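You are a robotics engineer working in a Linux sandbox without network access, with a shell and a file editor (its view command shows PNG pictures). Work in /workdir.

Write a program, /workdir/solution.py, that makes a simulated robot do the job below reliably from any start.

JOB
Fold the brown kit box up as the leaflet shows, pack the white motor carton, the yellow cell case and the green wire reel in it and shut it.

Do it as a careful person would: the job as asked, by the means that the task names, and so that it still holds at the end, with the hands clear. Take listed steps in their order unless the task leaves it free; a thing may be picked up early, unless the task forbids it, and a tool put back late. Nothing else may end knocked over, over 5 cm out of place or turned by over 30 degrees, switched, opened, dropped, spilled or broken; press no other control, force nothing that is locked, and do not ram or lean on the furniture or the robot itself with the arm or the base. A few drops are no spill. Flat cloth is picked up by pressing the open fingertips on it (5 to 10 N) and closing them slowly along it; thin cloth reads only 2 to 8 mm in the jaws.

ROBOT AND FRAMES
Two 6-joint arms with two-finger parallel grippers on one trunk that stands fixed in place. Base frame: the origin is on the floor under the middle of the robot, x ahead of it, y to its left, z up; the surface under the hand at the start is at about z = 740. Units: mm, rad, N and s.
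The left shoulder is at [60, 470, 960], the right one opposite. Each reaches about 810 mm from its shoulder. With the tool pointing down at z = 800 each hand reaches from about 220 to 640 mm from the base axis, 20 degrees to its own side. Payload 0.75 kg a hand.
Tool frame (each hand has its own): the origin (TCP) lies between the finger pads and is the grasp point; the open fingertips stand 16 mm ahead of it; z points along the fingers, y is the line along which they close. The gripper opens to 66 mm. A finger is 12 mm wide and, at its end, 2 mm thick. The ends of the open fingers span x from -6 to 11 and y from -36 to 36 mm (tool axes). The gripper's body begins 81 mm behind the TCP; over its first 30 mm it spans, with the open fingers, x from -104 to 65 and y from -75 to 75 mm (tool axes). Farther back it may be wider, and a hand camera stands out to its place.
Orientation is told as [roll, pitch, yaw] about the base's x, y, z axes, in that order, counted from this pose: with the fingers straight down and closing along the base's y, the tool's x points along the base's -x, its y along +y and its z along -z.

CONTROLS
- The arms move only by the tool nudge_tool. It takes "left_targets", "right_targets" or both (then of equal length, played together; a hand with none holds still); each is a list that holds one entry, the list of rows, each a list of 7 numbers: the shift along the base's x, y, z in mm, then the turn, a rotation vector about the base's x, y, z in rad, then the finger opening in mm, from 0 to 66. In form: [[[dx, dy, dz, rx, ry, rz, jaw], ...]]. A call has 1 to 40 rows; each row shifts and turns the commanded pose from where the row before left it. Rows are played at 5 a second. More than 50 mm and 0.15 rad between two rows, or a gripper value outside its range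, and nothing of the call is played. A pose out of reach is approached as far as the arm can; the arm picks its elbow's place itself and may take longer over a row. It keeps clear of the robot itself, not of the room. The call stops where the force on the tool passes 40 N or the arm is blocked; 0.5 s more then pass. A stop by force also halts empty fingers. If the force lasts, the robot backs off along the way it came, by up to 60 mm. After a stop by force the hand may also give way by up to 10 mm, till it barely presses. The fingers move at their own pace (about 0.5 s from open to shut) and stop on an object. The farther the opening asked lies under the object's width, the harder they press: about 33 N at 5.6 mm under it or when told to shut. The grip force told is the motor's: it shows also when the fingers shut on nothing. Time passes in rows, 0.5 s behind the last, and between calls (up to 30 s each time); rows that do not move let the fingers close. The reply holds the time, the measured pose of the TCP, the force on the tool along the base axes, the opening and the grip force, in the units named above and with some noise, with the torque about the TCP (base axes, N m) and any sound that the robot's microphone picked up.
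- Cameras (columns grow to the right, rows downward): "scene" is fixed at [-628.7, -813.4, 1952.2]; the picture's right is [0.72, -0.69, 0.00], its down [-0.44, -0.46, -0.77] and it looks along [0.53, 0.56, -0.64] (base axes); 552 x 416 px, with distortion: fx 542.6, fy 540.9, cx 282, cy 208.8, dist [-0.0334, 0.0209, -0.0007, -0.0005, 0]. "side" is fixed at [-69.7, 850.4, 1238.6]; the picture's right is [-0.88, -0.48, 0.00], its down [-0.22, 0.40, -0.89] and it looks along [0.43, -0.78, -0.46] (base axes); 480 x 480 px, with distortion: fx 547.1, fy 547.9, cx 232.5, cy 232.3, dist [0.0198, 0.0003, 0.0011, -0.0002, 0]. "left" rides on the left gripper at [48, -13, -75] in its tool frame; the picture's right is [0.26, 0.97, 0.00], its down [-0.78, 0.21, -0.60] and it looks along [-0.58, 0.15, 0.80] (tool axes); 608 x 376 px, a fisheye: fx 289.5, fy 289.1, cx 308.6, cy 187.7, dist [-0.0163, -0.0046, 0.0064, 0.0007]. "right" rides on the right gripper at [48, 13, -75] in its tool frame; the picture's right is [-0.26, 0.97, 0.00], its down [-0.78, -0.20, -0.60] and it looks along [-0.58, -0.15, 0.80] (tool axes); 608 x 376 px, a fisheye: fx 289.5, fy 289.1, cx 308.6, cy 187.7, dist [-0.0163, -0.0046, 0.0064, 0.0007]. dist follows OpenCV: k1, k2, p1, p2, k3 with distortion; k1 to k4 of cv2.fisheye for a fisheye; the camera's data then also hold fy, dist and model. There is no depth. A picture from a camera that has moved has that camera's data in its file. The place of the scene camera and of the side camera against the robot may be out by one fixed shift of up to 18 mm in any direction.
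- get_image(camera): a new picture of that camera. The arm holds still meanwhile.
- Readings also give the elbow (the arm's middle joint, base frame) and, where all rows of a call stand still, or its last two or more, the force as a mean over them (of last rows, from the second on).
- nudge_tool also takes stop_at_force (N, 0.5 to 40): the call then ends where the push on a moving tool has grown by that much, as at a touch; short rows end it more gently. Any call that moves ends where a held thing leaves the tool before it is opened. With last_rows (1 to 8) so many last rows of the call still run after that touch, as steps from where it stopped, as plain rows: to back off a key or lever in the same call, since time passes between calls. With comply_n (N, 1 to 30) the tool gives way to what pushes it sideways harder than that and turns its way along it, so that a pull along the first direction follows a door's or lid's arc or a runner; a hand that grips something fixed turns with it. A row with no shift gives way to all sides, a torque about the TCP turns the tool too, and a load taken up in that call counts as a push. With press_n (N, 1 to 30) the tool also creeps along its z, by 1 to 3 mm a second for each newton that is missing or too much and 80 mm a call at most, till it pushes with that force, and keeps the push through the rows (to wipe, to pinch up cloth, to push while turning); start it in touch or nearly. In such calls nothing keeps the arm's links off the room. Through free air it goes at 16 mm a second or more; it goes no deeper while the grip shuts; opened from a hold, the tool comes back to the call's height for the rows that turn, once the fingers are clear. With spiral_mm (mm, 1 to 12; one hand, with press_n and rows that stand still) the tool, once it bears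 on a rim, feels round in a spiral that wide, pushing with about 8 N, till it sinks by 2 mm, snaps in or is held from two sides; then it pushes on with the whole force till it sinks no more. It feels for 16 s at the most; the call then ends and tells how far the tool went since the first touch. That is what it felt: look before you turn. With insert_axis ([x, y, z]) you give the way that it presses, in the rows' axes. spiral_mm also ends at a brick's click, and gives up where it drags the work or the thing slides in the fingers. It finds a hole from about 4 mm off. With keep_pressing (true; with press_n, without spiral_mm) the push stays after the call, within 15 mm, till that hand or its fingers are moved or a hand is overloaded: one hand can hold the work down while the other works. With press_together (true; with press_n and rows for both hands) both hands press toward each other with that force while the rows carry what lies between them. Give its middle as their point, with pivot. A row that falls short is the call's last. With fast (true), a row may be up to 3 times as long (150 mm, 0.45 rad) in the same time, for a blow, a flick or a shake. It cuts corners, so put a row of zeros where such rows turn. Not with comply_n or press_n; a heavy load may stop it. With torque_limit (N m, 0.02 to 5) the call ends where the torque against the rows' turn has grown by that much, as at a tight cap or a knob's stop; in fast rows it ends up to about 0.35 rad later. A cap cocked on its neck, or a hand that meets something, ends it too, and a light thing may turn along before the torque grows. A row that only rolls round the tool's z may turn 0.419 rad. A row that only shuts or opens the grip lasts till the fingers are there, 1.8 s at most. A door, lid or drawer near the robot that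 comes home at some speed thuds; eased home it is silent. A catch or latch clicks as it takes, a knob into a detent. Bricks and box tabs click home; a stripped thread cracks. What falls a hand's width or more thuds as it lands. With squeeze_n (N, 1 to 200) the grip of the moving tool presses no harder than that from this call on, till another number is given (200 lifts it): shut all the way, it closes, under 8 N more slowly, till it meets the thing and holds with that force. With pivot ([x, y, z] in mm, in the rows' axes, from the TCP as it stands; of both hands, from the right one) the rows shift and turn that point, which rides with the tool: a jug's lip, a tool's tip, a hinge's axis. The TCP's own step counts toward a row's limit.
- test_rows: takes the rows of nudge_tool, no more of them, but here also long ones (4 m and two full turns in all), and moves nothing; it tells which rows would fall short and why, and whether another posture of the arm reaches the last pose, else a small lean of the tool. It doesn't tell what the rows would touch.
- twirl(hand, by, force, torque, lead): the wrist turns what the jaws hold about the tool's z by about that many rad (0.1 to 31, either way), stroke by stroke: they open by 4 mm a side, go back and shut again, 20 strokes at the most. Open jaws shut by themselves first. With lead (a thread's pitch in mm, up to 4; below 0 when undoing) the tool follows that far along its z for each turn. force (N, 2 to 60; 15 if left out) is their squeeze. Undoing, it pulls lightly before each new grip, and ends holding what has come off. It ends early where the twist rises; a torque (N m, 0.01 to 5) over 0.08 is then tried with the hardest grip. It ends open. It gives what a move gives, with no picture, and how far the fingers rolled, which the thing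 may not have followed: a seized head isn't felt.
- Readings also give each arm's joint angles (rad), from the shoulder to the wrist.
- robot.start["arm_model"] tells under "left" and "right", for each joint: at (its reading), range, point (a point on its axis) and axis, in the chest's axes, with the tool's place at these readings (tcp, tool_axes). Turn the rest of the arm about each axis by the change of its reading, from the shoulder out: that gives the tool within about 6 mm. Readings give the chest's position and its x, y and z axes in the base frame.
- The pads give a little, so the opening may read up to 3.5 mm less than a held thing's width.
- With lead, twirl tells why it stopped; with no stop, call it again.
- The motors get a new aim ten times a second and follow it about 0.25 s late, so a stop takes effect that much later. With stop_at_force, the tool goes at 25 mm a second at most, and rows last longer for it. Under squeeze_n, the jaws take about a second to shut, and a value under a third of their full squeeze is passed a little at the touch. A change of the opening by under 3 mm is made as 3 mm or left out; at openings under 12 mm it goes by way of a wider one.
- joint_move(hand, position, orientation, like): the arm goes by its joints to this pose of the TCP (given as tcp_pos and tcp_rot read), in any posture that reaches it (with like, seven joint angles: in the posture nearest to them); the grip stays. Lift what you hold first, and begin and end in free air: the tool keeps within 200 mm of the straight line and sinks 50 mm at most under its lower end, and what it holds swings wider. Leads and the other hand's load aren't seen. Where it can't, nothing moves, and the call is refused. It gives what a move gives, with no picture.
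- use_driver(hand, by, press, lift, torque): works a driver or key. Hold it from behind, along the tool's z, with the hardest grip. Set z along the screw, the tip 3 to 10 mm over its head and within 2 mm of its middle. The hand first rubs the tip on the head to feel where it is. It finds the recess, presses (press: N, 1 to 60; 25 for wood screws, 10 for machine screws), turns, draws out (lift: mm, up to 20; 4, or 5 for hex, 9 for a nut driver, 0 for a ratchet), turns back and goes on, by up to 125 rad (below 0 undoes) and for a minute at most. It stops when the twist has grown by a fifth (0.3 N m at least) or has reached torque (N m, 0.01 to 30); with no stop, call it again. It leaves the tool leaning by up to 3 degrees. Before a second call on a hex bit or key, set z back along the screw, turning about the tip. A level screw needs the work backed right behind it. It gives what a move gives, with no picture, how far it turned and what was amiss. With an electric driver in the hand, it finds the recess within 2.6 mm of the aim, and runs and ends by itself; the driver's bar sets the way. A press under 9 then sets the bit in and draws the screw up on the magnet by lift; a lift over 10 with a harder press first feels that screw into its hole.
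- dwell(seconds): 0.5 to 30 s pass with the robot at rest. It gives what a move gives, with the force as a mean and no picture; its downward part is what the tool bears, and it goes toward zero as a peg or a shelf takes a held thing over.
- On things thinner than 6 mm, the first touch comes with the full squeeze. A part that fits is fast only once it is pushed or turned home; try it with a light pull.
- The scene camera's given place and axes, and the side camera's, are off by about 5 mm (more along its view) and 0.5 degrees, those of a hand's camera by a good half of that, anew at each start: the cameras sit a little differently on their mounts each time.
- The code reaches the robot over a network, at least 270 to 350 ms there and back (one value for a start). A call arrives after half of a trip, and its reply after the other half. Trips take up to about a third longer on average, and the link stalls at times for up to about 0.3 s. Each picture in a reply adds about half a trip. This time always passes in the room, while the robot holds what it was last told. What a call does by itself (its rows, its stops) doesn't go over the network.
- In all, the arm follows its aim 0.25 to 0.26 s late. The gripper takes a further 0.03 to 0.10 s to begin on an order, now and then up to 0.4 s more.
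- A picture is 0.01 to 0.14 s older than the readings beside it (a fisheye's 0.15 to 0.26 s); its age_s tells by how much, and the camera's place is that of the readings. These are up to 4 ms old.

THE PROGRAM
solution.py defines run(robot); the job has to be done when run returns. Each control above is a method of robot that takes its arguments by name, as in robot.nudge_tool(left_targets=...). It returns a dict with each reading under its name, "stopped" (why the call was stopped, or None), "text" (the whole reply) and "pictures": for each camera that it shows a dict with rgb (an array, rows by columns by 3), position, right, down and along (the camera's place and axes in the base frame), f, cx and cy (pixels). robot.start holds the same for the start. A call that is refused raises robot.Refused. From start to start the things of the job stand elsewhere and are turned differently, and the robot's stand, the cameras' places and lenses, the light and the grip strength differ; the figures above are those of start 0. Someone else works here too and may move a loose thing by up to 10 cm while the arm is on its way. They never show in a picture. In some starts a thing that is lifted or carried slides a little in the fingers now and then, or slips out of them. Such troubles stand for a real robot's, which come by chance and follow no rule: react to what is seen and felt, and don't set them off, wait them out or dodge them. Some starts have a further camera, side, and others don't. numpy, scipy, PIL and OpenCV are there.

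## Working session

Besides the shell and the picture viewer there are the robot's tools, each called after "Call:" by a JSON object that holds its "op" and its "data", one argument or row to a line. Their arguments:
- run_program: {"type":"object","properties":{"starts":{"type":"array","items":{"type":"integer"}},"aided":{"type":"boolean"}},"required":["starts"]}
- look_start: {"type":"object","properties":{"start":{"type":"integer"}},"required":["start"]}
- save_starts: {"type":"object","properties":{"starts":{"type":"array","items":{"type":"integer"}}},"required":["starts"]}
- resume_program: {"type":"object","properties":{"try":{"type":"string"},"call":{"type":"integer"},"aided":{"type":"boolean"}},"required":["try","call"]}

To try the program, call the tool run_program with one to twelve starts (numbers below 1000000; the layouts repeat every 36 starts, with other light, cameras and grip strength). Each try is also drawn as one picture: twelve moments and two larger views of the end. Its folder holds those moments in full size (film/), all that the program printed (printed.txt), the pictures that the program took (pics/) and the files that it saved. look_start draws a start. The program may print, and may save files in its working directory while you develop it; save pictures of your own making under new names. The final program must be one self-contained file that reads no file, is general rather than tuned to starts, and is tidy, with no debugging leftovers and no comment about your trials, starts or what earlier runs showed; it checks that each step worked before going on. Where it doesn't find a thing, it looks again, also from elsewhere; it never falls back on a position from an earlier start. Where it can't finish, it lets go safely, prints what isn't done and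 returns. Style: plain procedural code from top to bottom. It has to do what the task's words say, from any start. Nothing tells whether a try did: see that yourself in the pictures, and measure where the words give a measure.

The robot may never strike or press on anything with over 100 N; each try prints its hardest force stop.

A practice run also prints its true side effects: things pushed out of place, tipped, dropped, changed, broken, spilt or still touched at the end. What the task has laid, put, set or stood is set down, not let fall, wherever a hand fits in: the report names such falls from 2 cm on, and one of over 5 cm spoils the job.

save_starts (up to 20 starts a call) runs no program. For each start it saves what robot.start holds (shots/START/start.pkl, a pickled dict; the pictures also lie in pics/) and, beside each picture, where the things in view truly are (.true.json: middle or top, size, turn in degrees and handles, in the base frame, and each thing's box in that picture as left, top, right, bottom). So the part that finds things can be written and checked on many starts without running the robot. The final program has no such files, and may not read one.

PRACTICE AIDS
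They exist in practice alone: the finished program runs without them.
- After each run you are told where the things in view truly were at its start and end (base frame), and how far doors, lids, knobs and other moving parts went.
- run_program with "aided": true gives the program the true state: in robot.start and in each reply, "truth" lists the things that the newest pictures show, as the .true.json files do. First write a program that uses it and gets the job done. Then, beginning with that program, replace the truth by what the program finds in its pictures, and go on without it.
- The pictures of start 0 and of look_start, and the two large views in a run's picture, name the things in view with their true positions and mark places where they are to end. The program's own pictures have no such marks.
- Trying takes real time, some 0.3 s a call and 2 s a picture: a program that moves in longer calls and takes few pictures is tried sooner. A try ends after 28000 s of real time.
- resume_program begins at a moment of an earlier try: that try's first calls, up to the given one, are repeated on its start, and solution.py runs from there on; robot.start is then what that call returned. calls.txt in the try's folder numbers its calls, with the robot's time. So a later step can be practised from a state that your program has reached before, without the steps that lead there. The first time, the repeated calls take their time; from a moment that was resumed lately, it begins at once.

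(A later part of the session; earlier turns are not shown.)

```bash
cd /workdir; cat src/p2_move.py src/p6_fold.py
```

```text
# ---------------------------------------------------------------- moving the arms

def real(hand):
    return hand if LINK['mirror'] > 0 else OTHER[hand]


def joints(hand):
    return np.delete(np.array(LINK['reply'][real(hand) + '_joint angles'], float), 2)


def gap(hand):
    return float(np.clip(LINK['reply'][real(hand) + '_finger_gap'], 0, 66))


def tip_pose(hand, q):
    tcp, axes = forward(hand, q + ARM[hand]['calibration'][:6])
    return tcp + axes @ TIP, axes


def aim(hand):
    return tip_pose(hand, ARM[hand]['q'])


def reset_command(hand):
    """After a stop the robot commands the pose it stands in; the next free move corrects what is left."""
    q = joints(hand)
    ARM[hand].update(q=q, command=forward(hand, q - ARM[hand]['trim'] - droop(hand, q)), lost=True)


def take_over(mirror):
    """Starts afresh. With mirror -1 the program works in the room's mirror image, with the hands swapped."""
    LINK['mirror'] = mirror
    for hand in SIDE:
        ARM[hand] = {'calibration': np.zeros(12), 'trim': np.zeros(6), 'way': np.zeros(6), 'push': np.zeros(3),
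                     'jaw': 66, 'brightest': -9, 'load': None}
        reset_command(hand)


def command_row(hand, tip, axes, jaw, push=(0, 0, 0), at=TIP):
    """A row that brings the fingertips truly there and pushes so at a point of the tool, for all the arm's give."""
    arm, push = ARM[hand], np.array(push, float)
    offsets = arm['calibration'][:6]
    q = inverse(hand, tip - axes @ TIP, axes, arm['q'] + offsets)
    if q is None or (q - offsets < JOINT_LOW).any() or (q - offsets > JOINT_HIGH).any():
        raise Trouble(f'the {real(hand)} hand cannot reach the place')
    step = q - offsets - arm['q'] + 0.25 * joint_torques(hand, q, push - arm['push'], at) / STIFFNESS
    moved = np.clip(np.abs(step) / 0.0015, 0, 1)
    way = (1 - moved) * arm['way'] + moved * np.sign(step)
    arm.update(q=q - offsets, way=way, push=push, jaw=jaw, last=(tip, axes, jaw, push, at))
    if push[2] < -9:    # a firm press has to outweigh the shoulder's friction while that joint lifts
        push = push + [0, 0, 800 * min(0, way[1]) * STIFFNESS[1] * DEAD_BAND[1] / np.hypot(*(tip - shoulder(hand))[:2])]
    lead = DEAD_BAND * way + joint_torques(hand, q, push, at) / STIFFNESS - arm['trim'] - droop(hand, arm['q'])
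    (old_tcp, old_axes), (tcp, tool) = arm['command'], forward(hand, arm['q'] + lead)
    shift, spin = tcp - old_tcp, rotvec(tool @ old_axes.T)
    shift, spin = unit(shift) * min(np.linalg.norm(shift), 49), unit(spin) * min(np.linalg.norm(spin), 0.148)
    arm['command'] = old_tcp + shift, rotation(spin) @ old_axes
    m = LINK['mirror']
    return np.r_[shift * [1, m, 1], spin * [m, 1, m], jaw].tolist()


def follow(paths, **options):
    """Plays each hand's path of (tip, axes, jaw[, push[, at]]); a shorter path holds its end."""
    count = max(len(path) for path in paths.values())
    paths = {hand: (path + path[-1:] * count)[:count] for hand, path in paths.items()}
    for start in range(0, count, 40):
        kept = {hand: dict(ARM[hand]) for hand in paths}
        try:
            rows = {real(hand) + '_targets': [[command_row(hand, *pose) for pose in path[start:start + 40]]]
                    for hand, path in paths.items()}
            reply = LINK['reply'] = LINK['robot'].nudge_tool(**rows, **options)
        except (Trouble, LINK['robot'].Refused) as why:
            ARM.update(kept)
            raise Trouble(str(why)) from None
        LINK['heard'] += reply['text']
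        stop = reply['stopped'] or ('out of reach' in reply['text'] and 'a pose was out of reach')
        if stop:
            for hand in SIDE:
                reset_command(hand)
            if 'left the tool' not in stop:
                raise Trouble(stop)
            played = start + int(stop.split('row ')[1].split()[0])
            return follow({hand: paths[hand][min(played, count - 1):] if hand in paths else [ARM[hand]['last']]
                           for hand in SIDE}, **options)


def straight(start, end, jaw, twist=0.1):
    shift, spin = end[0] - start[0], rotvec(end[1] @ start[1].T)
    count = int(max(np.linalg.norm(shift) / 35, np.linalg.norm(spin) / twist)) + 1
    return [(start[0] + shift * k, rotation(spin * k) @ start[1], jaw) for k in np.arange(1, count + 1) / count]


def swing(hand, start, end, jaw):
    """A free path whose turn follows the joints, so that the wrist never wraps round."""
    first = inverse(hand, start[0] - start[1] @ TIP, start[1], ARM[hand]['q'])
    last = inverse(hand, end[0] - end[1] @ TIP, end[1])
    if first is None or last is None:
        raise Trouble(f'the {real(hand)} hand cannot reach the place')
    poses = [forward(hand, first + (last - first) * k)[1] for k in np.linspace(0, 1, 9)]
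    spin = sum(np.linalg.norm(rotvec(a @ b.T)) for a, b in zip(poses, poses[1:]))
    count = int(max(np.linalg.norm(end[0] - start[0]) / 35, spin / 0.11)) + 1
    return [(start[0] + (end[0] - start[0]) * k, forward(hand, first + (last - first) * k)[1], jaw)
            for k in np.arange(1, count + 1) / count]


def travel(goals, height=845):
    """Takes each hand up, over and down to its (tip, axes, jaw), and learns from how it comes to rest."""
    paths, before = {}, {hand: joints(hand) for hand in goals}
    for hand, (tip, axes, jaw, *_) in goals.items():
        here = aim(hand)
        above = eased(hand, np.r_[here[0][:2], max(here[0][2], height)], here[1])
        over = eased(hand, np.r_[tip[:2], max(tip[2], height)], axes)
        path = straight(here, above, ARM[hand]['jaw']) + swing(hand, above, over, jaw) + straight(over, (tip, axes), jaw)
        path = [here] + [(*eased(hand, *step[:2]), step[2]) for step in path[:-1]] + path[-1:] * 2
        paths[hand] = [step for a, b in zip(path, path[1:]) for step in straight(a, b, b[2], 0.135)]
    follow(paths)
    for hand in goals:
        arm, q = ARM[hand], joints(hand)
        if arm.pop('lost', False):
            (tcp, axes), (wanted, wanted_axes) = forward(hand, q), forward(hand, arm['q'])
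            arm['command'] = arm['command'][0] + tcp - wanted, axes @ wanted_axes.T @ arm['command'][1]
        else:
            telling = (np.abs(arm['way']) > 0.9) & (np.abs(q - before[hand]) > 0.001)
            arm['trim'] = arm['trim'] + 0.8 * np.clip(q - arm['q'], -0.008, 0.008) * telling


def lift(hand, rise=60, jaw=None):
    tip, axes = aim(hand)
    jaw = ARM[hand]['jaw'] if jaw is None else jaw
    follow({hand: [(*eased(hand, tip + [0, 0, z], axes), jaw) for z in (0, 0, 6, rise / 3 + 4, rise * 2 / 3, rise)]})


def watching(hand, spot, toward, tilt, distance, roll=0):
    """The hand's pose from which its camera sees a spot of the table in the part that the open fingers leave free."""
    axes = lean(toward, tilt, roll)
    eye = np.r_[spot[:2], TABLE] - axes @ turn('y', -14) @ [0, 0, distance]
    return (*eased(hand, eye + axes @ (TIP - [48, 0, -75]), axes), 66)


def take_picture(hand):
    return make_view(hand, LINK['robot'].get_image(camera=real(hand))['pictures'][real(hand)])


# ---------------------------------------------------------------- folding

WORK = {'x': 408.0, 'y': 60.0, 'yaw': 180.0}        # where the tray is folded and the lid is raised
LID_WORK = {'x': 400.0, 'y': 150.0, 'yaw': 180.0}   # where the lid's flaps are folded
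TRAY = {'x': 450.0, 'y': 15.0, 'yaw': 90.0}         # where the tray is packed and shut, its lid toward the robot

# For each flap: the hand that bends it and its lean, a point of its crease, its outward heading, its length, and
# the place and the lean of the other hand, which holds the blank down.
FLAPS = {'side+': ('right', (-90, 4), (86.5, 56), 0, 49, (-60, -20), (90, 36, -50)),
         'side-': ('left', (90, 8), (-86.5, -66), 180, 49, (54, 10), (-90, 34, -45)),
         'inner': ('left', (180, 3), (0, -147.4), -90, 45.6, (0, 25), (-90, 35, -90)),
         'wing+': ('right', (-90, 4), (82, 276), 0, 40.5, (-66, 202), (90, 36, -60)),
         'wing-': ('right', (-90, 6), (-82, 276), 180, 40.5, (66, 202), (90, 35, 60)),
         'flap': ('right', (180, 3), (-28, 313.5), 90, 40.2, (0, 172), (90, 38, 0))}


def pose(tip, axes, jaw, push=(0, 0, 0), at=TIP):
    """A pose of a path, given in the box frame."""
    return world(tip), turned(axes), jaw, turned(np.array(push, float)), at


def lies_at(goal, mm, degrees):
    return max(abs(BOX['x'] - goal['x']), abs(BOX['y'] - goal['y'])) < mm and abs(wrapped(BOX['yaw'] - goal['yaw'])) < degrees


def drag_blank():
    """Slides the blank to the work place under the shut fingertips of both hands."""
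    def finger(hand, spot, z, force=0, drag=(0, 0, 0)):
        leant = eased(hand, world([*spot, z]), turned(lean(100 * SIDE[hand], 10, 90 * SIDE[hand])))
        return (*leant, 0, force * (0.55 * np.array(drag) - [0, 0, 1]))

    def awkward(hand, spot):
        """Prefers the middle of the bottom or of the lid, over the table and within easy reach."""
        tip = world([*spot, 0])
        far = np.hypot(*(tip - shoulder(hand))[:2])
        return abs(spot[0]) + abs(spot[1] - 87 + 122 * SIDE[hand]) + 5 * max(0, 330 - tip[0]) + 3 * max(0, far - 590)

    spots = {hand: min(((x, y) for x in range(-60, 61, 15) for y in ys), key=lambda spot: awkward(hand, spot))
             for hand, ys in (('left', (-35, -65, -115) if BOX['side+'] < 40 else (-25,)), ('right', (150, 180, 210)))}
    for hand in SIDE:
        travel({hand: finger(hand, spots[hand], 25)})
    follow({hand: [finger(hand, spots[hand], *key) for key in ((14,), (7,), (3, 3), (3, 6), (3, 6))] for hand in SIDE},
           squeeze_n=200)
    paths = {hand: [] for hand in SIDE}
    for place in poses_between(dict(BOX), WORK):
        before = {hand: world([*spots[hand], 3]) for hand in SIDE}
        BOX.update(place)
        for hand in SIDE:
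            paths[hand].append(finger(hand, spots[hand], 3, 6, unit(world([*spots[hand], 3]) - before[hand])))
    follow({hand: paths[hand] + paths[hand][-1:] * 2 + [finger(hand, spots[hand], z) for z in (3, 12, 40, 70)]
            for hand in SIDE})


def pin(hand, spot, leaning, force):
    """Holds the blank down with shut fingertips."""
    travel({hand: pose([*spot, 25], lean(*leaning), 0)})
    follow({hand: [pose([*spot, z], lean(*leaning), 0, (0, 0, -push))
                   for z, push in ((14, 0), (7, 0), (3, 0), (3, 4), (3, 8), (3, force), (3, force))]}, squeeze_n=200)


def start_flap(name):
    """Breaks the crease of a flat flap: one pad pushes on its edge, then the hand pinches it and rolls inward."""
    hand, leaning, crease, outward, length, _, _ = FLAPS[name]
    frame, apart, most = turn('z', outward), length + 16, 36 if name == 'inner' else 24

    def at(roll, clear=0, rise=0, inward=0, down=0, jaw=16):
        """The inner fingertip 16 mm inside the crease and the outer one at the edge, the lower one on its ground."""
        rolled = frame @ turn('y', -roll)
        half, axes = rolled @ [apart / 2, 0, 0], rolled @ frame.T @ lean(*leaning)
        z = max(3, -apart * heading(roll)[1]) + 5 * heading(leaning[1])[1] + rise
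        return pose(np.r_[crease, z] + frame @ [clear - 16, 0, 0] + half, axes, min(length + jaw, 66),
                    frame @ [-inward, 0, -down], TIP + axes.T @ half * np.clip(-roll / 2 - 1.3, -1, 1))

    travel({hand: at(-6, 0, 105)})
    glance(hand)
    travel({hand: at(-6, 9, 25)})
    follow({hand: [at(-6, 9, rise, 0, down) for rise, down in ((14, 0), (8, 0), (3, 0), (0, 3), (0, 6), (0, 8))]
            + [at(-6, clear, 0, 3, 8) for clear in (7, 5, 3, 1, 0)] + [at(-6, 0, 0, inward, 8) for inward in (5, 7, 9, 11, 11)]},
           squeeze_n=200)
    follow({hand: [at(roll, 0, 0, 10, down) for roll, down in ((-4.5, 8), (-3, 9), (-1.5, 11))]
            + [at(-0.5, 0, 0, 10, 14, jaw) for jaw in (16, 1, 1, 1, 1)]
            + [at(roll, 0, 0, 10, 14, 1) for roll in np.r_[1:most:1.5, most, most]]}, squeeze_n=14)
    if LINK['reply'][real(hand) + '_gripper_force'] < 4:
        raise Trouble(f'the {name} panel slipped from the fingers')
    BOX[name] = 13
    follow({hand: [at(most * (1 + 2 * share) / 3, 0, 0, 10 * share, 14 * share, 1) for share in (0.8, 0.5, 0.2, 0)]
            + [at(most / 3, clear, rise, 0, 0, 22) for clear, rise in ((0, 1), (0, 1), (3, 3), (8, 8), (10, 22))]})


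def overbend(angle):
    """How far a crease has to be bent to come to rest at this angle."""
    return angle / 0.6 + 12


def bend_flap(name, peak, attempt):
    """One pad bends a flap over to the peak angle, while the other hand holds the blank."""
    hand, leaning, crease, outward, length, _, _ = FLAPS[name]
    frame, origin = turn('z', outward), np.r_[crease, 1.5]
    rolled = frame @ turn('y', 6)
    axes = rolled @ frame.T @ lean(*leaning)

    def at(angle, clear=0, share=1, rise=0):
        """The outer pad on the flap at this angle, or clear outside it, with a share of the force that it takes."""
        (c, s), arm, apart = heading(angle), length - 8, np.interp(angle, [40, 95], [60, 18])
        if angle < 90:
            x, z = length * c + 1.5 * s, max(length * s - 1.5 * c - 8, -1)
            push = [-share * np.interp(angle, [30, 70], [9, 3.5]), 0, 0]
        else:
            x, z = arm * c + 1.5 * s, arm * s - 1.5 * c
            force = share * ((1.25 * angle + 22) / arm + (length > 45) * np.interp(angle, [125, 145], [0, 8]))
            push = [-force * s, 0, force * c]
        half = rolled @ [apart / 2, 0, 0]
        return pose(origin + frame @ [x + clear, 0, z + 5 * heading(leaning[1])[1] + rise] - half, axes, apart,
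                    frame @ push, TIP + axes.T @ half)

    pin(OTHER[hand], *FLAPS[name][5:], 17)
    if BOX[name] < 20 + 20 * (attempt % 2):
        start_flap(name)
    first, angles = BOX[name], np.r_[12:36:3, 36:130:6, 130:peak:2, peak, peak]
    travel({hand: at(first, 10, 0, 25)}, TABLE + (30 if first == 13 else 105))
    approach = ((10, 0, 14), (10, 0, 6), (9, 0, 1), (6, 0, 0), (3, 0, 0), (0, 0.1, 0), (0, 0.3, 0))
    follow({hand: [at(first, *key) for key in approach]
            + [at(angle, 0, min(1, 0.3 + (angle - first) / 16)) for angle in angles[(angles > first) & (angles <= peak)]]},
           squeeze_n=200)
    LINK['robot'].dwell(seconds=2)
    BOX[name] = 0.6 * (peak - 12)
    BOX.update({ear: -38 for ear in PANELS if PANELS[ear][0] == name})
    back = 95 if peak > 130 else 0.6 * peak
    follow({hand: [at(angle, 0, (angle - back) / (peak - back)) for angle in np.linspace(peak, back, 9)[1:]]
            + [at(back, clear, 0, rise) for clear, rise in ((6, 0), (10, 2), (11, 12), (11, 30), (11, 55))]})
    lift(OTHER[hand], 70)


def fold_ear(name, peak):
    """Pinches an ear of an upright side wall from above and turns it in."""
    sx, sy = 1 if name[-1] == '+' else -1, -1 if name.startswith('front') else 1
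    hand, radius = ('left', 42) if sy < 0 else ('right', 39)
    pin(OTHER[hand], (0, 225 if sy < 0 else -165), (100 * sy, 10, 90 * sy), 8)

    def at(angle, jaw, z=30):
        tip = np.array([86.5 * sx, 88 * sy, 0]) + turn('z', angle * sx * sy) @ [0, sy * radius, z]
        return (*eased(hand, world(tip), turned(lean((90 + max(angle, -10)) * sx * sy, 0))), jaw)

    found, first = np.clip(BOX[name], -30, 90), np.clip(BOX[name], -10, 90)
    travel({hand: at(found, 56, 70)})
    follow({hand: [at(found, 56, z) for z in (55, 42, 30, 30)] + [at(first, jaw) for jaw in (50, 30, 0, 0, 0)]}, squeeze_n=200)
    if not 1 < gap(hand) < 8:
        raise Trouble(f'the {name} panel is not between the fingers')
    follow({hand: [at(angle, 0) for angle in np.r_[np.linspace(first, peak, 24)[1:], peak]]})
    LINK['robot'].dwell(seconds=2)
    BOX[name] = 88
    follow({hand: [at(angle, 0) for angle in np.linspace(peak, 88, 9)[1:]] + [at(88, 24, z) for z in (30, 30, 45, 65, 90)]})
    lift(OTHER[hand])


def roll_front(attempt):
    """Raises the front wall, rolls its inner wall over the ears, pinches both and presses the tabs home."""
    def at(inside, z, tilt, apart, inward=0, down=0, jaw=None):
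        """The left hand's inner fingertip so far inside the front crease, the hand leaning out by tilt."""
        rolled = turn('x', tilt)
        half, axes = rolled @ [0, apart / 2, 0], rolled @ lean(180, 3)
        return pose([-45, inside - 91.5, z] - half, axes, apart if jaw is None else jaw, (0, inward, -down),
                    TIP + axes.T @ half)

    def ridge(y, z, force=0):
        """The right hand's lower fingertip on the fold over the far tab."""
        axes = lean(225, 37, -90)
        return pose([66, y, z] + 2 * np.sign(axes[2, 1]) * axes[:, 1], axes, 0, (0, 0, -force))

    pin('right', *FLAPS['inner'][5:], 17)
    LINK['heard'] = ''
    if BOX['front'] + BOX['inner'] < 22:
        start_flap('inner')
    travel({'left': at(-120, 12, 31, 0)})
    rise = between([(-105, 2.5, 31, 0, 1), (-98, 6, 33, 0, 3), (-90, 22, 35, 0, 3), (-79, 40, 35, 0, 2),
                    (-60, 55, 35, 0, 2), (-38, 63, 35, 0, 1), (-30, 67, 35, 30, 1), (-22, 70, 35, 62, 1)], 3)
    roll = between([(-22, 70, 35, 62, 1, 0), (0, 70, 35, 62, 1, 0), (16, 68, 35, 62, 1, 1), (31, 62, 35, 55, 2, 2),
                    (35, 54, 30, 44, 2, 4), (34, 44, 22, 39.5, 0, 7), (31, 35, 17, 35, 0, 7), (25, 27, 10, 28, 0, 5),
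                    (20, 22, 4, 22, 0, 3)], 3)
    BOX.update(front=52, top=39, inner=78)
    follow({'left': [at(*key) for key in [(-118, 6, 31, 0), (-114, 3, 31, 0), (-109, 2.5, 31, 0), *rise, *roll]]},
           squeeze_n=200)
    follow({'left': [at(inside, 20, 0, apart, 0, 3, 0) for inside, apart in ((18, 19), (15, 16), (12, 13), *[(8.4, 10)] * 4)]})
    lift('right', 75)
    if not 5 < gap('left') < 13:
        raise Trouble('the inner wall did not close')
    travel({'right': ridge(-87, 75)}, 815)
    for y in (-87, -90.5, -84):
        follow({'right': [ridge(y, *key) for key in ((68,), (62,), (58,), (56, 4), (55, 8), (54, 12), (53, 16))],
                'left': [at(8.4, 19, 0, 10, 0, 3, 0)]}, squeeze_n=8)
        for force in (20, 24, 27, 30):
            if 'click' not in LINK['heard'] and local(tip_pose('right', joints('right'))[0])[2] > 48:
                follow({'right': [ridge(y, 52, force - less) for less in (2, 0, 0)],
                        'left': [at(8.4, 17, 0, 10, 0, 10, 0)]})
        follow({'left': [at(8.4, 17, 0, 10, 0, 0, jaw) for jaw in (0, 12, 12, 15, 15)]})
        if 'click' in LINK['heard']:
            follow({'right': [ridge(y, 51, force) for force in (25, 27, 27, 27)]})
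        follow({'right': [ridge(y, *key) for key in ((53, 12), (55, 4), (60,), (68,))]})
        if 'click' in LINK['heard']:
            BOX.update(front=90, top=92, inner=87)
            break
    follow({'left': [at(8.4, z, 0, 10, jaw=jaw) for z, jaw in ((20, 30), (20, 50), (40, 50), (65, 50), (85, 50))]},
           squeeze_n=200)
    lift('right')


def on_lid(back, lid, along, outside=0):
    """A point so far along the lid and outside it, with the back wall and the lid at these angles."""
    c, s = heading(back + lid)
    return np.r_[0, [91.5, 1.5] + 49.1 * heading(back) + along * np.array([c, s]) + outside * np.array([s, -c])]


def tipped(point, angle):
    return turn('x', angle) @ np.add(point, [0, 93, 0]) - [0, 93, 0]


def on_front_wall(hand, tilt, z=22, jaw=0, angle=0):
    return pose(tipped([50 * SIDE[hand], -88, z], angle), turn('x', angle) @ lean(90 + 90 * SIDE[hand], tilt), jaw)


def take_front_wall(hand, tilt):
    travel({hand: on_front_wall(hand, tilt, 75, 36)})
    follow({hand: [on_front_wall(hand, tilt, z, jaw) for z, jaw in ((58, 36), (40, 36), (28, 34), (22, 20), *[(22, 0)] * 3)]},
           squeeze_n=200)
    if not 5 < gap(hand) < 14:
        raise Trouble('the front wall is not between the fingers')


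def leave_front_wall(hand, tilt):
    follow({hand: [on_front_wall(hand, tilt, z, 28) for z in (22, 22, 22, 40, 60, 85)]})


def raise_lid(attempt):
    """Tips the tray by its front wall so that a finger gets under the lid, and creases back wall and lid upward."""
    def under(angle, back, lid, clear=0):
        tilt = np.interp(angle + back + lid, [30, 80], [45, 35])
        slope = max(angle + back + lid, 114 - tilt)
        edge = tipped(on_lid(back, lid, 173, 1.5), angle)
        return pose(edge + np.r_[-10, (clear + 2) * heading(slope - 90) - 18 * heading(slope)], lean(-105, tilt, 90), 0)

    take_front_wall('left', 4)
    follow({'left': [on_front_wall('left', 4, angle=angle) for angle in np.linspace(0, 22, 8)]})
    travel({'right': under(22, -6, -3, 35)}, 900)
    keys = between([(22, -6, -3, 35), (22, -6, -3, 0), (22, 6, 4, 0), (18, 22, 10, 0), (10, 42, 12, 0), (3, 66, 12, 0),
                    (0, 90, 14, 0), (0, 90, 30, 0), (0, 90, 47, 0)], 4)
    follow({'right': [under(*key) for key in keys], 'left': [on_front_wall('left', 4, angle=key[0]) for key in keys]})
    BOX.update(back=38, lid=18)
    follow({'right': [under(0, *key) for key in between([(90, 47, 0), (72, 34, 0), (52, 20, 0), (44, 18, 45)], 4)]})
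    lift('right')
    leave_front_wall('left', 4)


def slide_tray(goal):
    take_front_wall('left', 20)
    path = []
    for place in poses_between(dict(BOX), goal, 14):
        BOX.update(place)
        path.append(on_front_wall('left', 20))
    follow({'left': path + path[-1:]})
    leave_front_wall('left', 20)


def lid_pose(tip, axes, jaw, push=(0, 0, 0)):
    """A pose given as if the lid lay flat, from the middle of its crease."""
    raised = turn('x', BOX['back'] + BOX['lid'])
    return pose(on_lid(BOX['back'], BOX['lid'], 0) + raised @ tip, raised @ axes, jaw, raised @ push)


def on_wing(hand, angle, jaw, clear=0, grip=(18, 128), slant=40):
    """The fingers on both faces of the wing on this hand's side, or drawn back clear of it."""
    s = SIDE[hand]
    bent = turn('y', -s * angle)
    axes = bent @ lean(-90 - s * slant, 90, ROLL * s)
    return lid_pose([82 * s, 0, 0] + bent @ [s * grip[0], grip[1], 0] - clear * axes[:, 2], axes, jaw)


def take_wing(hand, angle, **where):
    travel({hand: on_wing(hand, angle, 50, 55, **where)}, 1000)
    follow({hand: [on_wing(hand, angle, jaw, clear, **where)
                   for jaw, clear in ((50, 40), (50, 25), (46, 10), (40, 0), (20, 0), *[(0, 0)] * 4)]}, squeeze_n=200)
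    if not 1 < gap(hand) < 8:
        raise Trouble('the wing is not between the fingers')


def leave_wing(hand, angle, **where):
    follow({hand: [on_wing(hand, angle, 24, clear, **where) for clear in (0, 0, 0, 15, 35, 60, 85)]})


def fold_wing(name, peak):
    """One hand holds the tray by its front wall; the other pinches a wing of the raised lid and turns it in."""
    hand, rest = 'left' if name == 'wing+' else 'right', 0.6 * (peak - 12)
    take_front_wall(OTHER[hand], 30)
    take_wing(hand, BOX[name])
    follow({hand: [on_wing(hand, angle, 0) for angle in np.r_[np.arange(BOX[name], peak, 6), peak, peak]]})
    LINK['robot'].dwell(seconds=2)
    BOX[name] = rest
    follow({hand: [on_wing(hand, angle, 0) for angle in np.linspace(peak, rest, 10)[1:]]})
    leave_wing(hand, rest)
    leave_front_wall(OTHER[hand], 30)
```

```bash
cd /workdir; cat src/p7_pack.py src/p8_run.py
```

```text
# ---------------------------------------------------------------- the items

def spot_item(views, name):
    place, score = max((find_item(view, name) for view in views), key=lambda found: found[1])
    if score > 1.5:
        ITEM[name] = place
    return score > 1.5


def search_item(name):
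    """Looks over the table for an item from one place after another."""
    for x, y, toward, tilt in ((380, 380, 0, 0), (520, 380, 0, 18), (420, 400, 50, 10), (420, 200, 0, 5), (560, 250, -30, 25)):
        if spot_item(both_pictures({hand: (x, y * SIDE[hand]) for hand in SIDE}, toward, tilt, 360), name):
            return
    raise Trouble(f'the {name} was not found')


def grasp_plan(name, hand, place, goal, headings):
    """The hand's axes at an item and at its goal, with the least lean and twist that the arm takes at both."""
    plans = []
    for tilt in (0, 8, 16, 24, 32):
        for toward in range(-180, 180, 15) if name == 'wire reel' else (place[2], place[2] + 180):
            for roll in (0, 180):
                for final in headings:
                    ends = (np.r_[place[:2], TABLE + 9], lean(toward, tilt, roll)), (goal, lean(final, tilt, roll))
                    if all(comfortable(hand, tip + [0, 0, rise], axes) for tip, axes in ends for rise in (0, 80)):
                        twists = [inverse(hand, tip - axes @ TIP, axes)[5] for tip, axes in ends]
                        plans.append((tilt + 5 * np.abs(twists).sum(), len(plans), ends[0][1], ends[1][1]))
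    if not plans:
        raise Trouble(f'the {name} is out of reach')
    return min(plans)[2:]


def carry(name, goal, headings):
    """Looks at an item from close by, takes it across its width and sets it down with the fingertips at the goal."""
    width = ITEMS[name][1]
    hand = 'left' if ITEM[name][1] > 0 else 'right'
    for _ in range(5):
        here, (grip, final) = np.r_[ITEM[name][:2], TABLE + 9], grasp_plan(name, hand, ITEM[name], goal, headings)
        travel({hand: (*eased(hand, here + [0, 0, 70] - 30 * grip[:, 2], grip), 66), OTHER[hand]: post(OTHER[hand])})
        place, score = find_item(take_picture(hand), name, here[:2], 140)
        if score < 1.3:
            search_item(name)
            continue
        ITEM[name] = place
        if np.linalg.norm(place[:2] - here[:2]) < 15:
            break
    else:
        raise Trouble(f'the {name} was not seen from close by')
    here, (grip, final) = np.r_[ITEM[name][:2], TABLE + 9], grasp_plan(name, hand, ITEM[name], goal, headings)
    travel({hand: (here + [0, 0, 50], grip, 66)}, TABLE + 59)
    follow({hand: [(here + [0, 0, z], grip, 66) for z in (35, 20, 8, 0, 0)] + [(here, grip, 0)] * 6}, squeeze_n=25)

    def check_hold():
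        if not width - 8 < gap(hand) < width + 4:
            ARM[hand]['load'] = None
            raise Trouble(f'the {name} is not in the fingers')

    check_hold()
    ARM[hand]['load'] = here, grip
    follow({hand: [(here + [0, 0, z], grip, 0) for z in (3, 8, 14, 14)]})
    check_hold()
    travel({hand: (goal + [0, 0, 62], final, 0)}, TABLE + 74)
    check_hold()
    follow({hand: [(goal + [0, 0, z], final, 0) for z in (45, 25, 10, 3, 0)] + [(goal, final, 0, (0, 0, -3))] * 2})
    ARM[hand]['load'] = None
    follow({hand: [(goal + [0, 0, z], final, min(66, width + 9)) for z in (0, 0, 0, 12, 35, 60, 90)]}, squeeze_n=200)
    ITEM[name] = np.r_[goal[:2], np.degrees(np.arctan2(final[1, 1], final[0, 1])) + 90]


def in_the_way(place):
    """Whether an item here would meet the blank on its way to the work place, or a hand that folds it there."""
    def near(box, margin, front_margin):
        x, y, _ = local(np.r_[place[:2], TABLE], box)
        return np.hypot(max(abs(x) - 136, 0), max(y - 354, -196 - front_margin - y, 0)) < 43 + margin

    return near(WORK, 30, 25) or any(near(box, 8, 0) for box in poses_between(BOX, WORK, 20) + [BOX])


def free_spot(name, views):
    """The nearest place out of the way where the pictures show bare table."""
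    def bare(spot):
        disc = table_points(spot[0] + np.arange(-56, 57, 8), spot[1] + np.arange(-56, 57, 8))
        disc = disc[np.linalg.norm(disc[..., :2] - spot, axis=-1) < 60]
        own = np.linalg.norm(disc[:, :2] - ITEM[name][:2], axis=1) < 70
        return (own | (np.max([sample(view['brown'], project(view, disc)) for view in views], 0) > 0.5)).all()

    side = np.sign(ITEM[name][1])
    spots = [np.array([x, side * y], float) for x in range(300, 601, 15) for y in range(340, 561, 15)]
    for spot in sorted(spots, key=lambda spot: np.linalg.norm(spot - ITEM[name][:2])):
        apart = min(np.linalg.norm(spot - ITEM[other][:2]) for other in ITEMS if other != name)
        if apart > 105 and not any(in_the_way(spot + [0, dy]) for dy in (-12, 12)) and bare(spot):
            return spot
    raise Trouble(f'there is no free place for the {name}')


def clear_the_way(views):
    for name in ITEMS:
        if not spot_item(views, name):
            search_item(name)
    for name in ITEMS:
        work(f'moving the {name} aside', lambda: not in_the_way(ITEM[name]),
             lambda attempt: carry(name, np.r_[free_spot(name, views), TABLE + 9], (-30, 0, 30)))


def unpacked():
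    """The items that do not lie flat on the box's bottom, clear of its walls."""
    travel({'left': watching('left', world([0, 35, 0]), 0, -9, 340)})
    view, loose = take_picture('left'), []
    for name, (length, width, _) in ITEMS.items():
        place, score = find_item(view, name, world([0, 0, 0])[:2], 110, TABLE + 3)
        if score > 1.3:
            ITEM[name] = place
        c, s = np.abs(heading(place[2] - BOX['yaw']))
        size = np.array([width, width] if name == 'wire reel' else [length * c + width * s, length * s + width * c])
        if score <= 1.3 or (np.abs(local(np.r_[place[:2], TABLE])[:2]) + size / 2 > 80).any():
            loose.append(name)
    return loose


def pack():
    boxes = sorted(list(ITEMS)[1:], key=lambda name: -ITEM[name][1])
    slots = dict(zip(['wire reel'] + boxes, ((0, 44, 12), (32, -28, 12), (-31, -28, 12))))
    loose = list(ITEMS)
    for _ in range(8):
        try:
            carry(loose[0], world(slots[loose[0]]), (BOX['yaw'] - 90,))
        except Trouble as why:
            print(f'packing the {loose[0]}: {why}')
            let_go()
        look()
        loose = unpacked()
        if not loose:
            return travel({'left': post('left')})
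    raise Trouble('not in the box: ' + ', '.join(loose))


# ---------------------------------------------------------------- shutting

def lower_lid():
    """Each hand forks a wing: the rear fingertip carries the lid over while the front one folds the wing in."""
    def fork(hand, back, lid, along, outside, x, toward, tilt, roll, squeeze=0):
        """The rear fingertip so far along the lid, outside it and to the side, the hand leaning in from its own side."""
        s, ahead = SIDE[hand], max(lid - 35, 0)
        axes = turn('x', ahead) @ lean(90 + s * toward, tilt, s * roll)
        return pose(on_lid(back, lid, along, outside) + [s * x, 0, 0] + 30 * s * axes[:, 1], axes, 60, (-s * squeeze, 0, 0))

    def both(keys, steps):
        follow({hand: [fork(hand, *key) for key in between(keys, steps)] for hand in SIDE}, squeeze_n=200)

    back, lid = BOX['back'] - 4, min(BOX['lid'] - 4, 30)
    for hand in SIDE:
        travel({hand: fork(hand, back, lid, 135, 13, 120, 82, 63, -94)}, 900)
    both([(back, lid, 135, 13, 120, 82, 63, -94), (back, lid, 135, 13, 70, 82, 63, -94), (58, 22, 125, 13, 70, 94, 49, -88),
          (75, 28, 108, 6, 70, 108, 41, -86), (88, 33, 92, 3, 72, 108, 41, -70), (90, 35, 87, 3, 70, 108, 41, -64)], 4)
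    both([(90, 35, along, 3, x, 108, 41, roll, squeeze) for along, x, roll, squeeze in
          ((87, 70, -64, 0), (79, 55, -54, 1), (73, 47, -47, 2), (70, 38, -44, 3))], 4)
    both([(90, lid, 70, 3, 38, 108, 41, -44, 3) for lid in (35, 56)], 10)
    BOX.update({'back': 90, 'lid': 71, 'wing+': 88, 'wing-': 88})
    both([(90, 56, 70, 3, 38, 108, 41, -44), (90, 56, 72, 3, 56, 108, 41, -44), (90, 63, 95, 3, 58, 108, 41, -36),
          (90, 72, 115, 3, 58, 108, 41, -30), (90, 72, 115, 12, 62, 108, 41, -30), (90, 72, 115, 55, 85, 108, 41, -30)], 4)


def tuck_flap():
    """With one fingertip on the lid, the other pad steers the flap in behind the front wall; then it presses shut."""
    def at(lid, outside=0, clear=0, force=0):
        _, y, z = on_lid(90, lid, 173)
        z += 4.8 + clear - (64.5 - outside) / np.tan(np.radians(lid))
        return pose([42, y + 31.5 - outside, z], lean(180, 42), 66, (0, 0, -force))

    lid = min(BOX['lid'], 73)
    travel({'left': at(lid, 22, 35)}, 900)
    follow({'left': [at(lid, *key) for key in between([(22, 35), (20, 3), (5, 3), (-3, 2)], 3)]
            + [at(angle, -3, 0, 2) for angle in (73, 73, 74, 75, 76, 77, 78, 79, 80, 80)]
            + [at(angle, outside, 0, 3) for angle, outside in ((82, 0), (84, 3), (86, 4), (88, 4), (90, 4))]
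            + [at(90, 4, 0, force) for force in (5, 7, 7, 7)]})
    BOX['lid'] = 89
    lift('left', 70)


# ---------------------------------------------------------------- the job

def let_go():
    """Puts back what a hand carries, opens the fingers a little and lifts both hands clear."""
    for hand in SIDE:
        load, ARM[hand]['load'] = ARM[hand]['load'], None
        try:
            if load:
                travel({hand: (*load, 0)}, TABLE + 74)
            if aim(hand)[0][2] < TABLE + 220:
                lift(hand, 70, min(66, gap(hand) + 12))
        except Trouble as why:
            print(f'letting go with the {real(hand)} hand: {why}')


def work(what, done, step, changed=(), tries=3):
    """Does a step, with a fresh look after each go, until the pictures show that it has worked."""
    for attempt in range(tries):
        if done():
            return
        try:
            step(attempt)
        except Trouble as why:
            print(f'{what}: {why}')
            let_go()
        look(*changed)
    if not done():
        raise Trouble(f'{what} did not work')


def bring_to(place):
    work('sliding the box into place', lambda: lies_at(place, 14, 4),
         lambda _: slide_tray(place) if BOX['front'] > 80 else drag_blank(), tries=7)


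def fold(place, what, done, step, changed, tries=4):
    """Like work, with the box brought to the place before each go."""
    work(what, done, lambda attempt: bring_to(place) or step(attempt), changed, tries)


def fold_flap(place, name, angle, least):
    fold(place, f'folding the {name} panel', lambda: BOX[name] > least,
         lambda attempt: bend_flap(name, overbend(angle + 3 * (BOX[name] > 0.8 * least)), attempt),
         [name] + [ear for ear in PANELS if PANELS[ear][0] == name], 7)


def fold_tray():
    for name in ('side+', 'side-'):
        fold_flap(WORK, name, 89, 84)
    for name in ('front ear+', 'front ear-', 'back ear+', 'back ear-'):
        fold(WORK, f'folding the {name} panel', lambda: BOX[name] > 78, lambda attempt: fold_ear(name, 155 + 4 * attempt), [name])
    fold(WORK, 'rolling the front wall', lambda: BOX['front'] > 80 and BOX['top'] + BOX['inner'] > 165, roll_front, ['front'], 6)


def crease_lid():
    for name in ('wing+', 'wing-'):
        fold_flap(LID_WORK, name, 53, 44)
    fold_flap(LID_WORK, 'flap', 91, 84)
    fold(WORK, 'raising the lid', lambda: BOX['back'] > 28, raise_lid, ['back'])
    bring_to(TRAY)


def shut():
    work('lowering the lid', lambda: BOX['back'] > 80 and BOX['lid'] > 60, lambda attempt: lower_lid(), ['back'])
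    work('tucking the flap in', lambda: BOX['lid'] > 86, lambda attempt: tuck_flap(), ['back'])


def run(robot):
    LINK.update(robot=robot, reply=robot.start, heard='')
    take_over(1)
    try:
        clear_the_way(calibrate())
        fold_tray()
        crease_lid()
        pack()
        shut()
        print('The box is folded, packed and shut.')
    except Trouble as why:
        let_go()
        print(f'Not done: {why}.')
```

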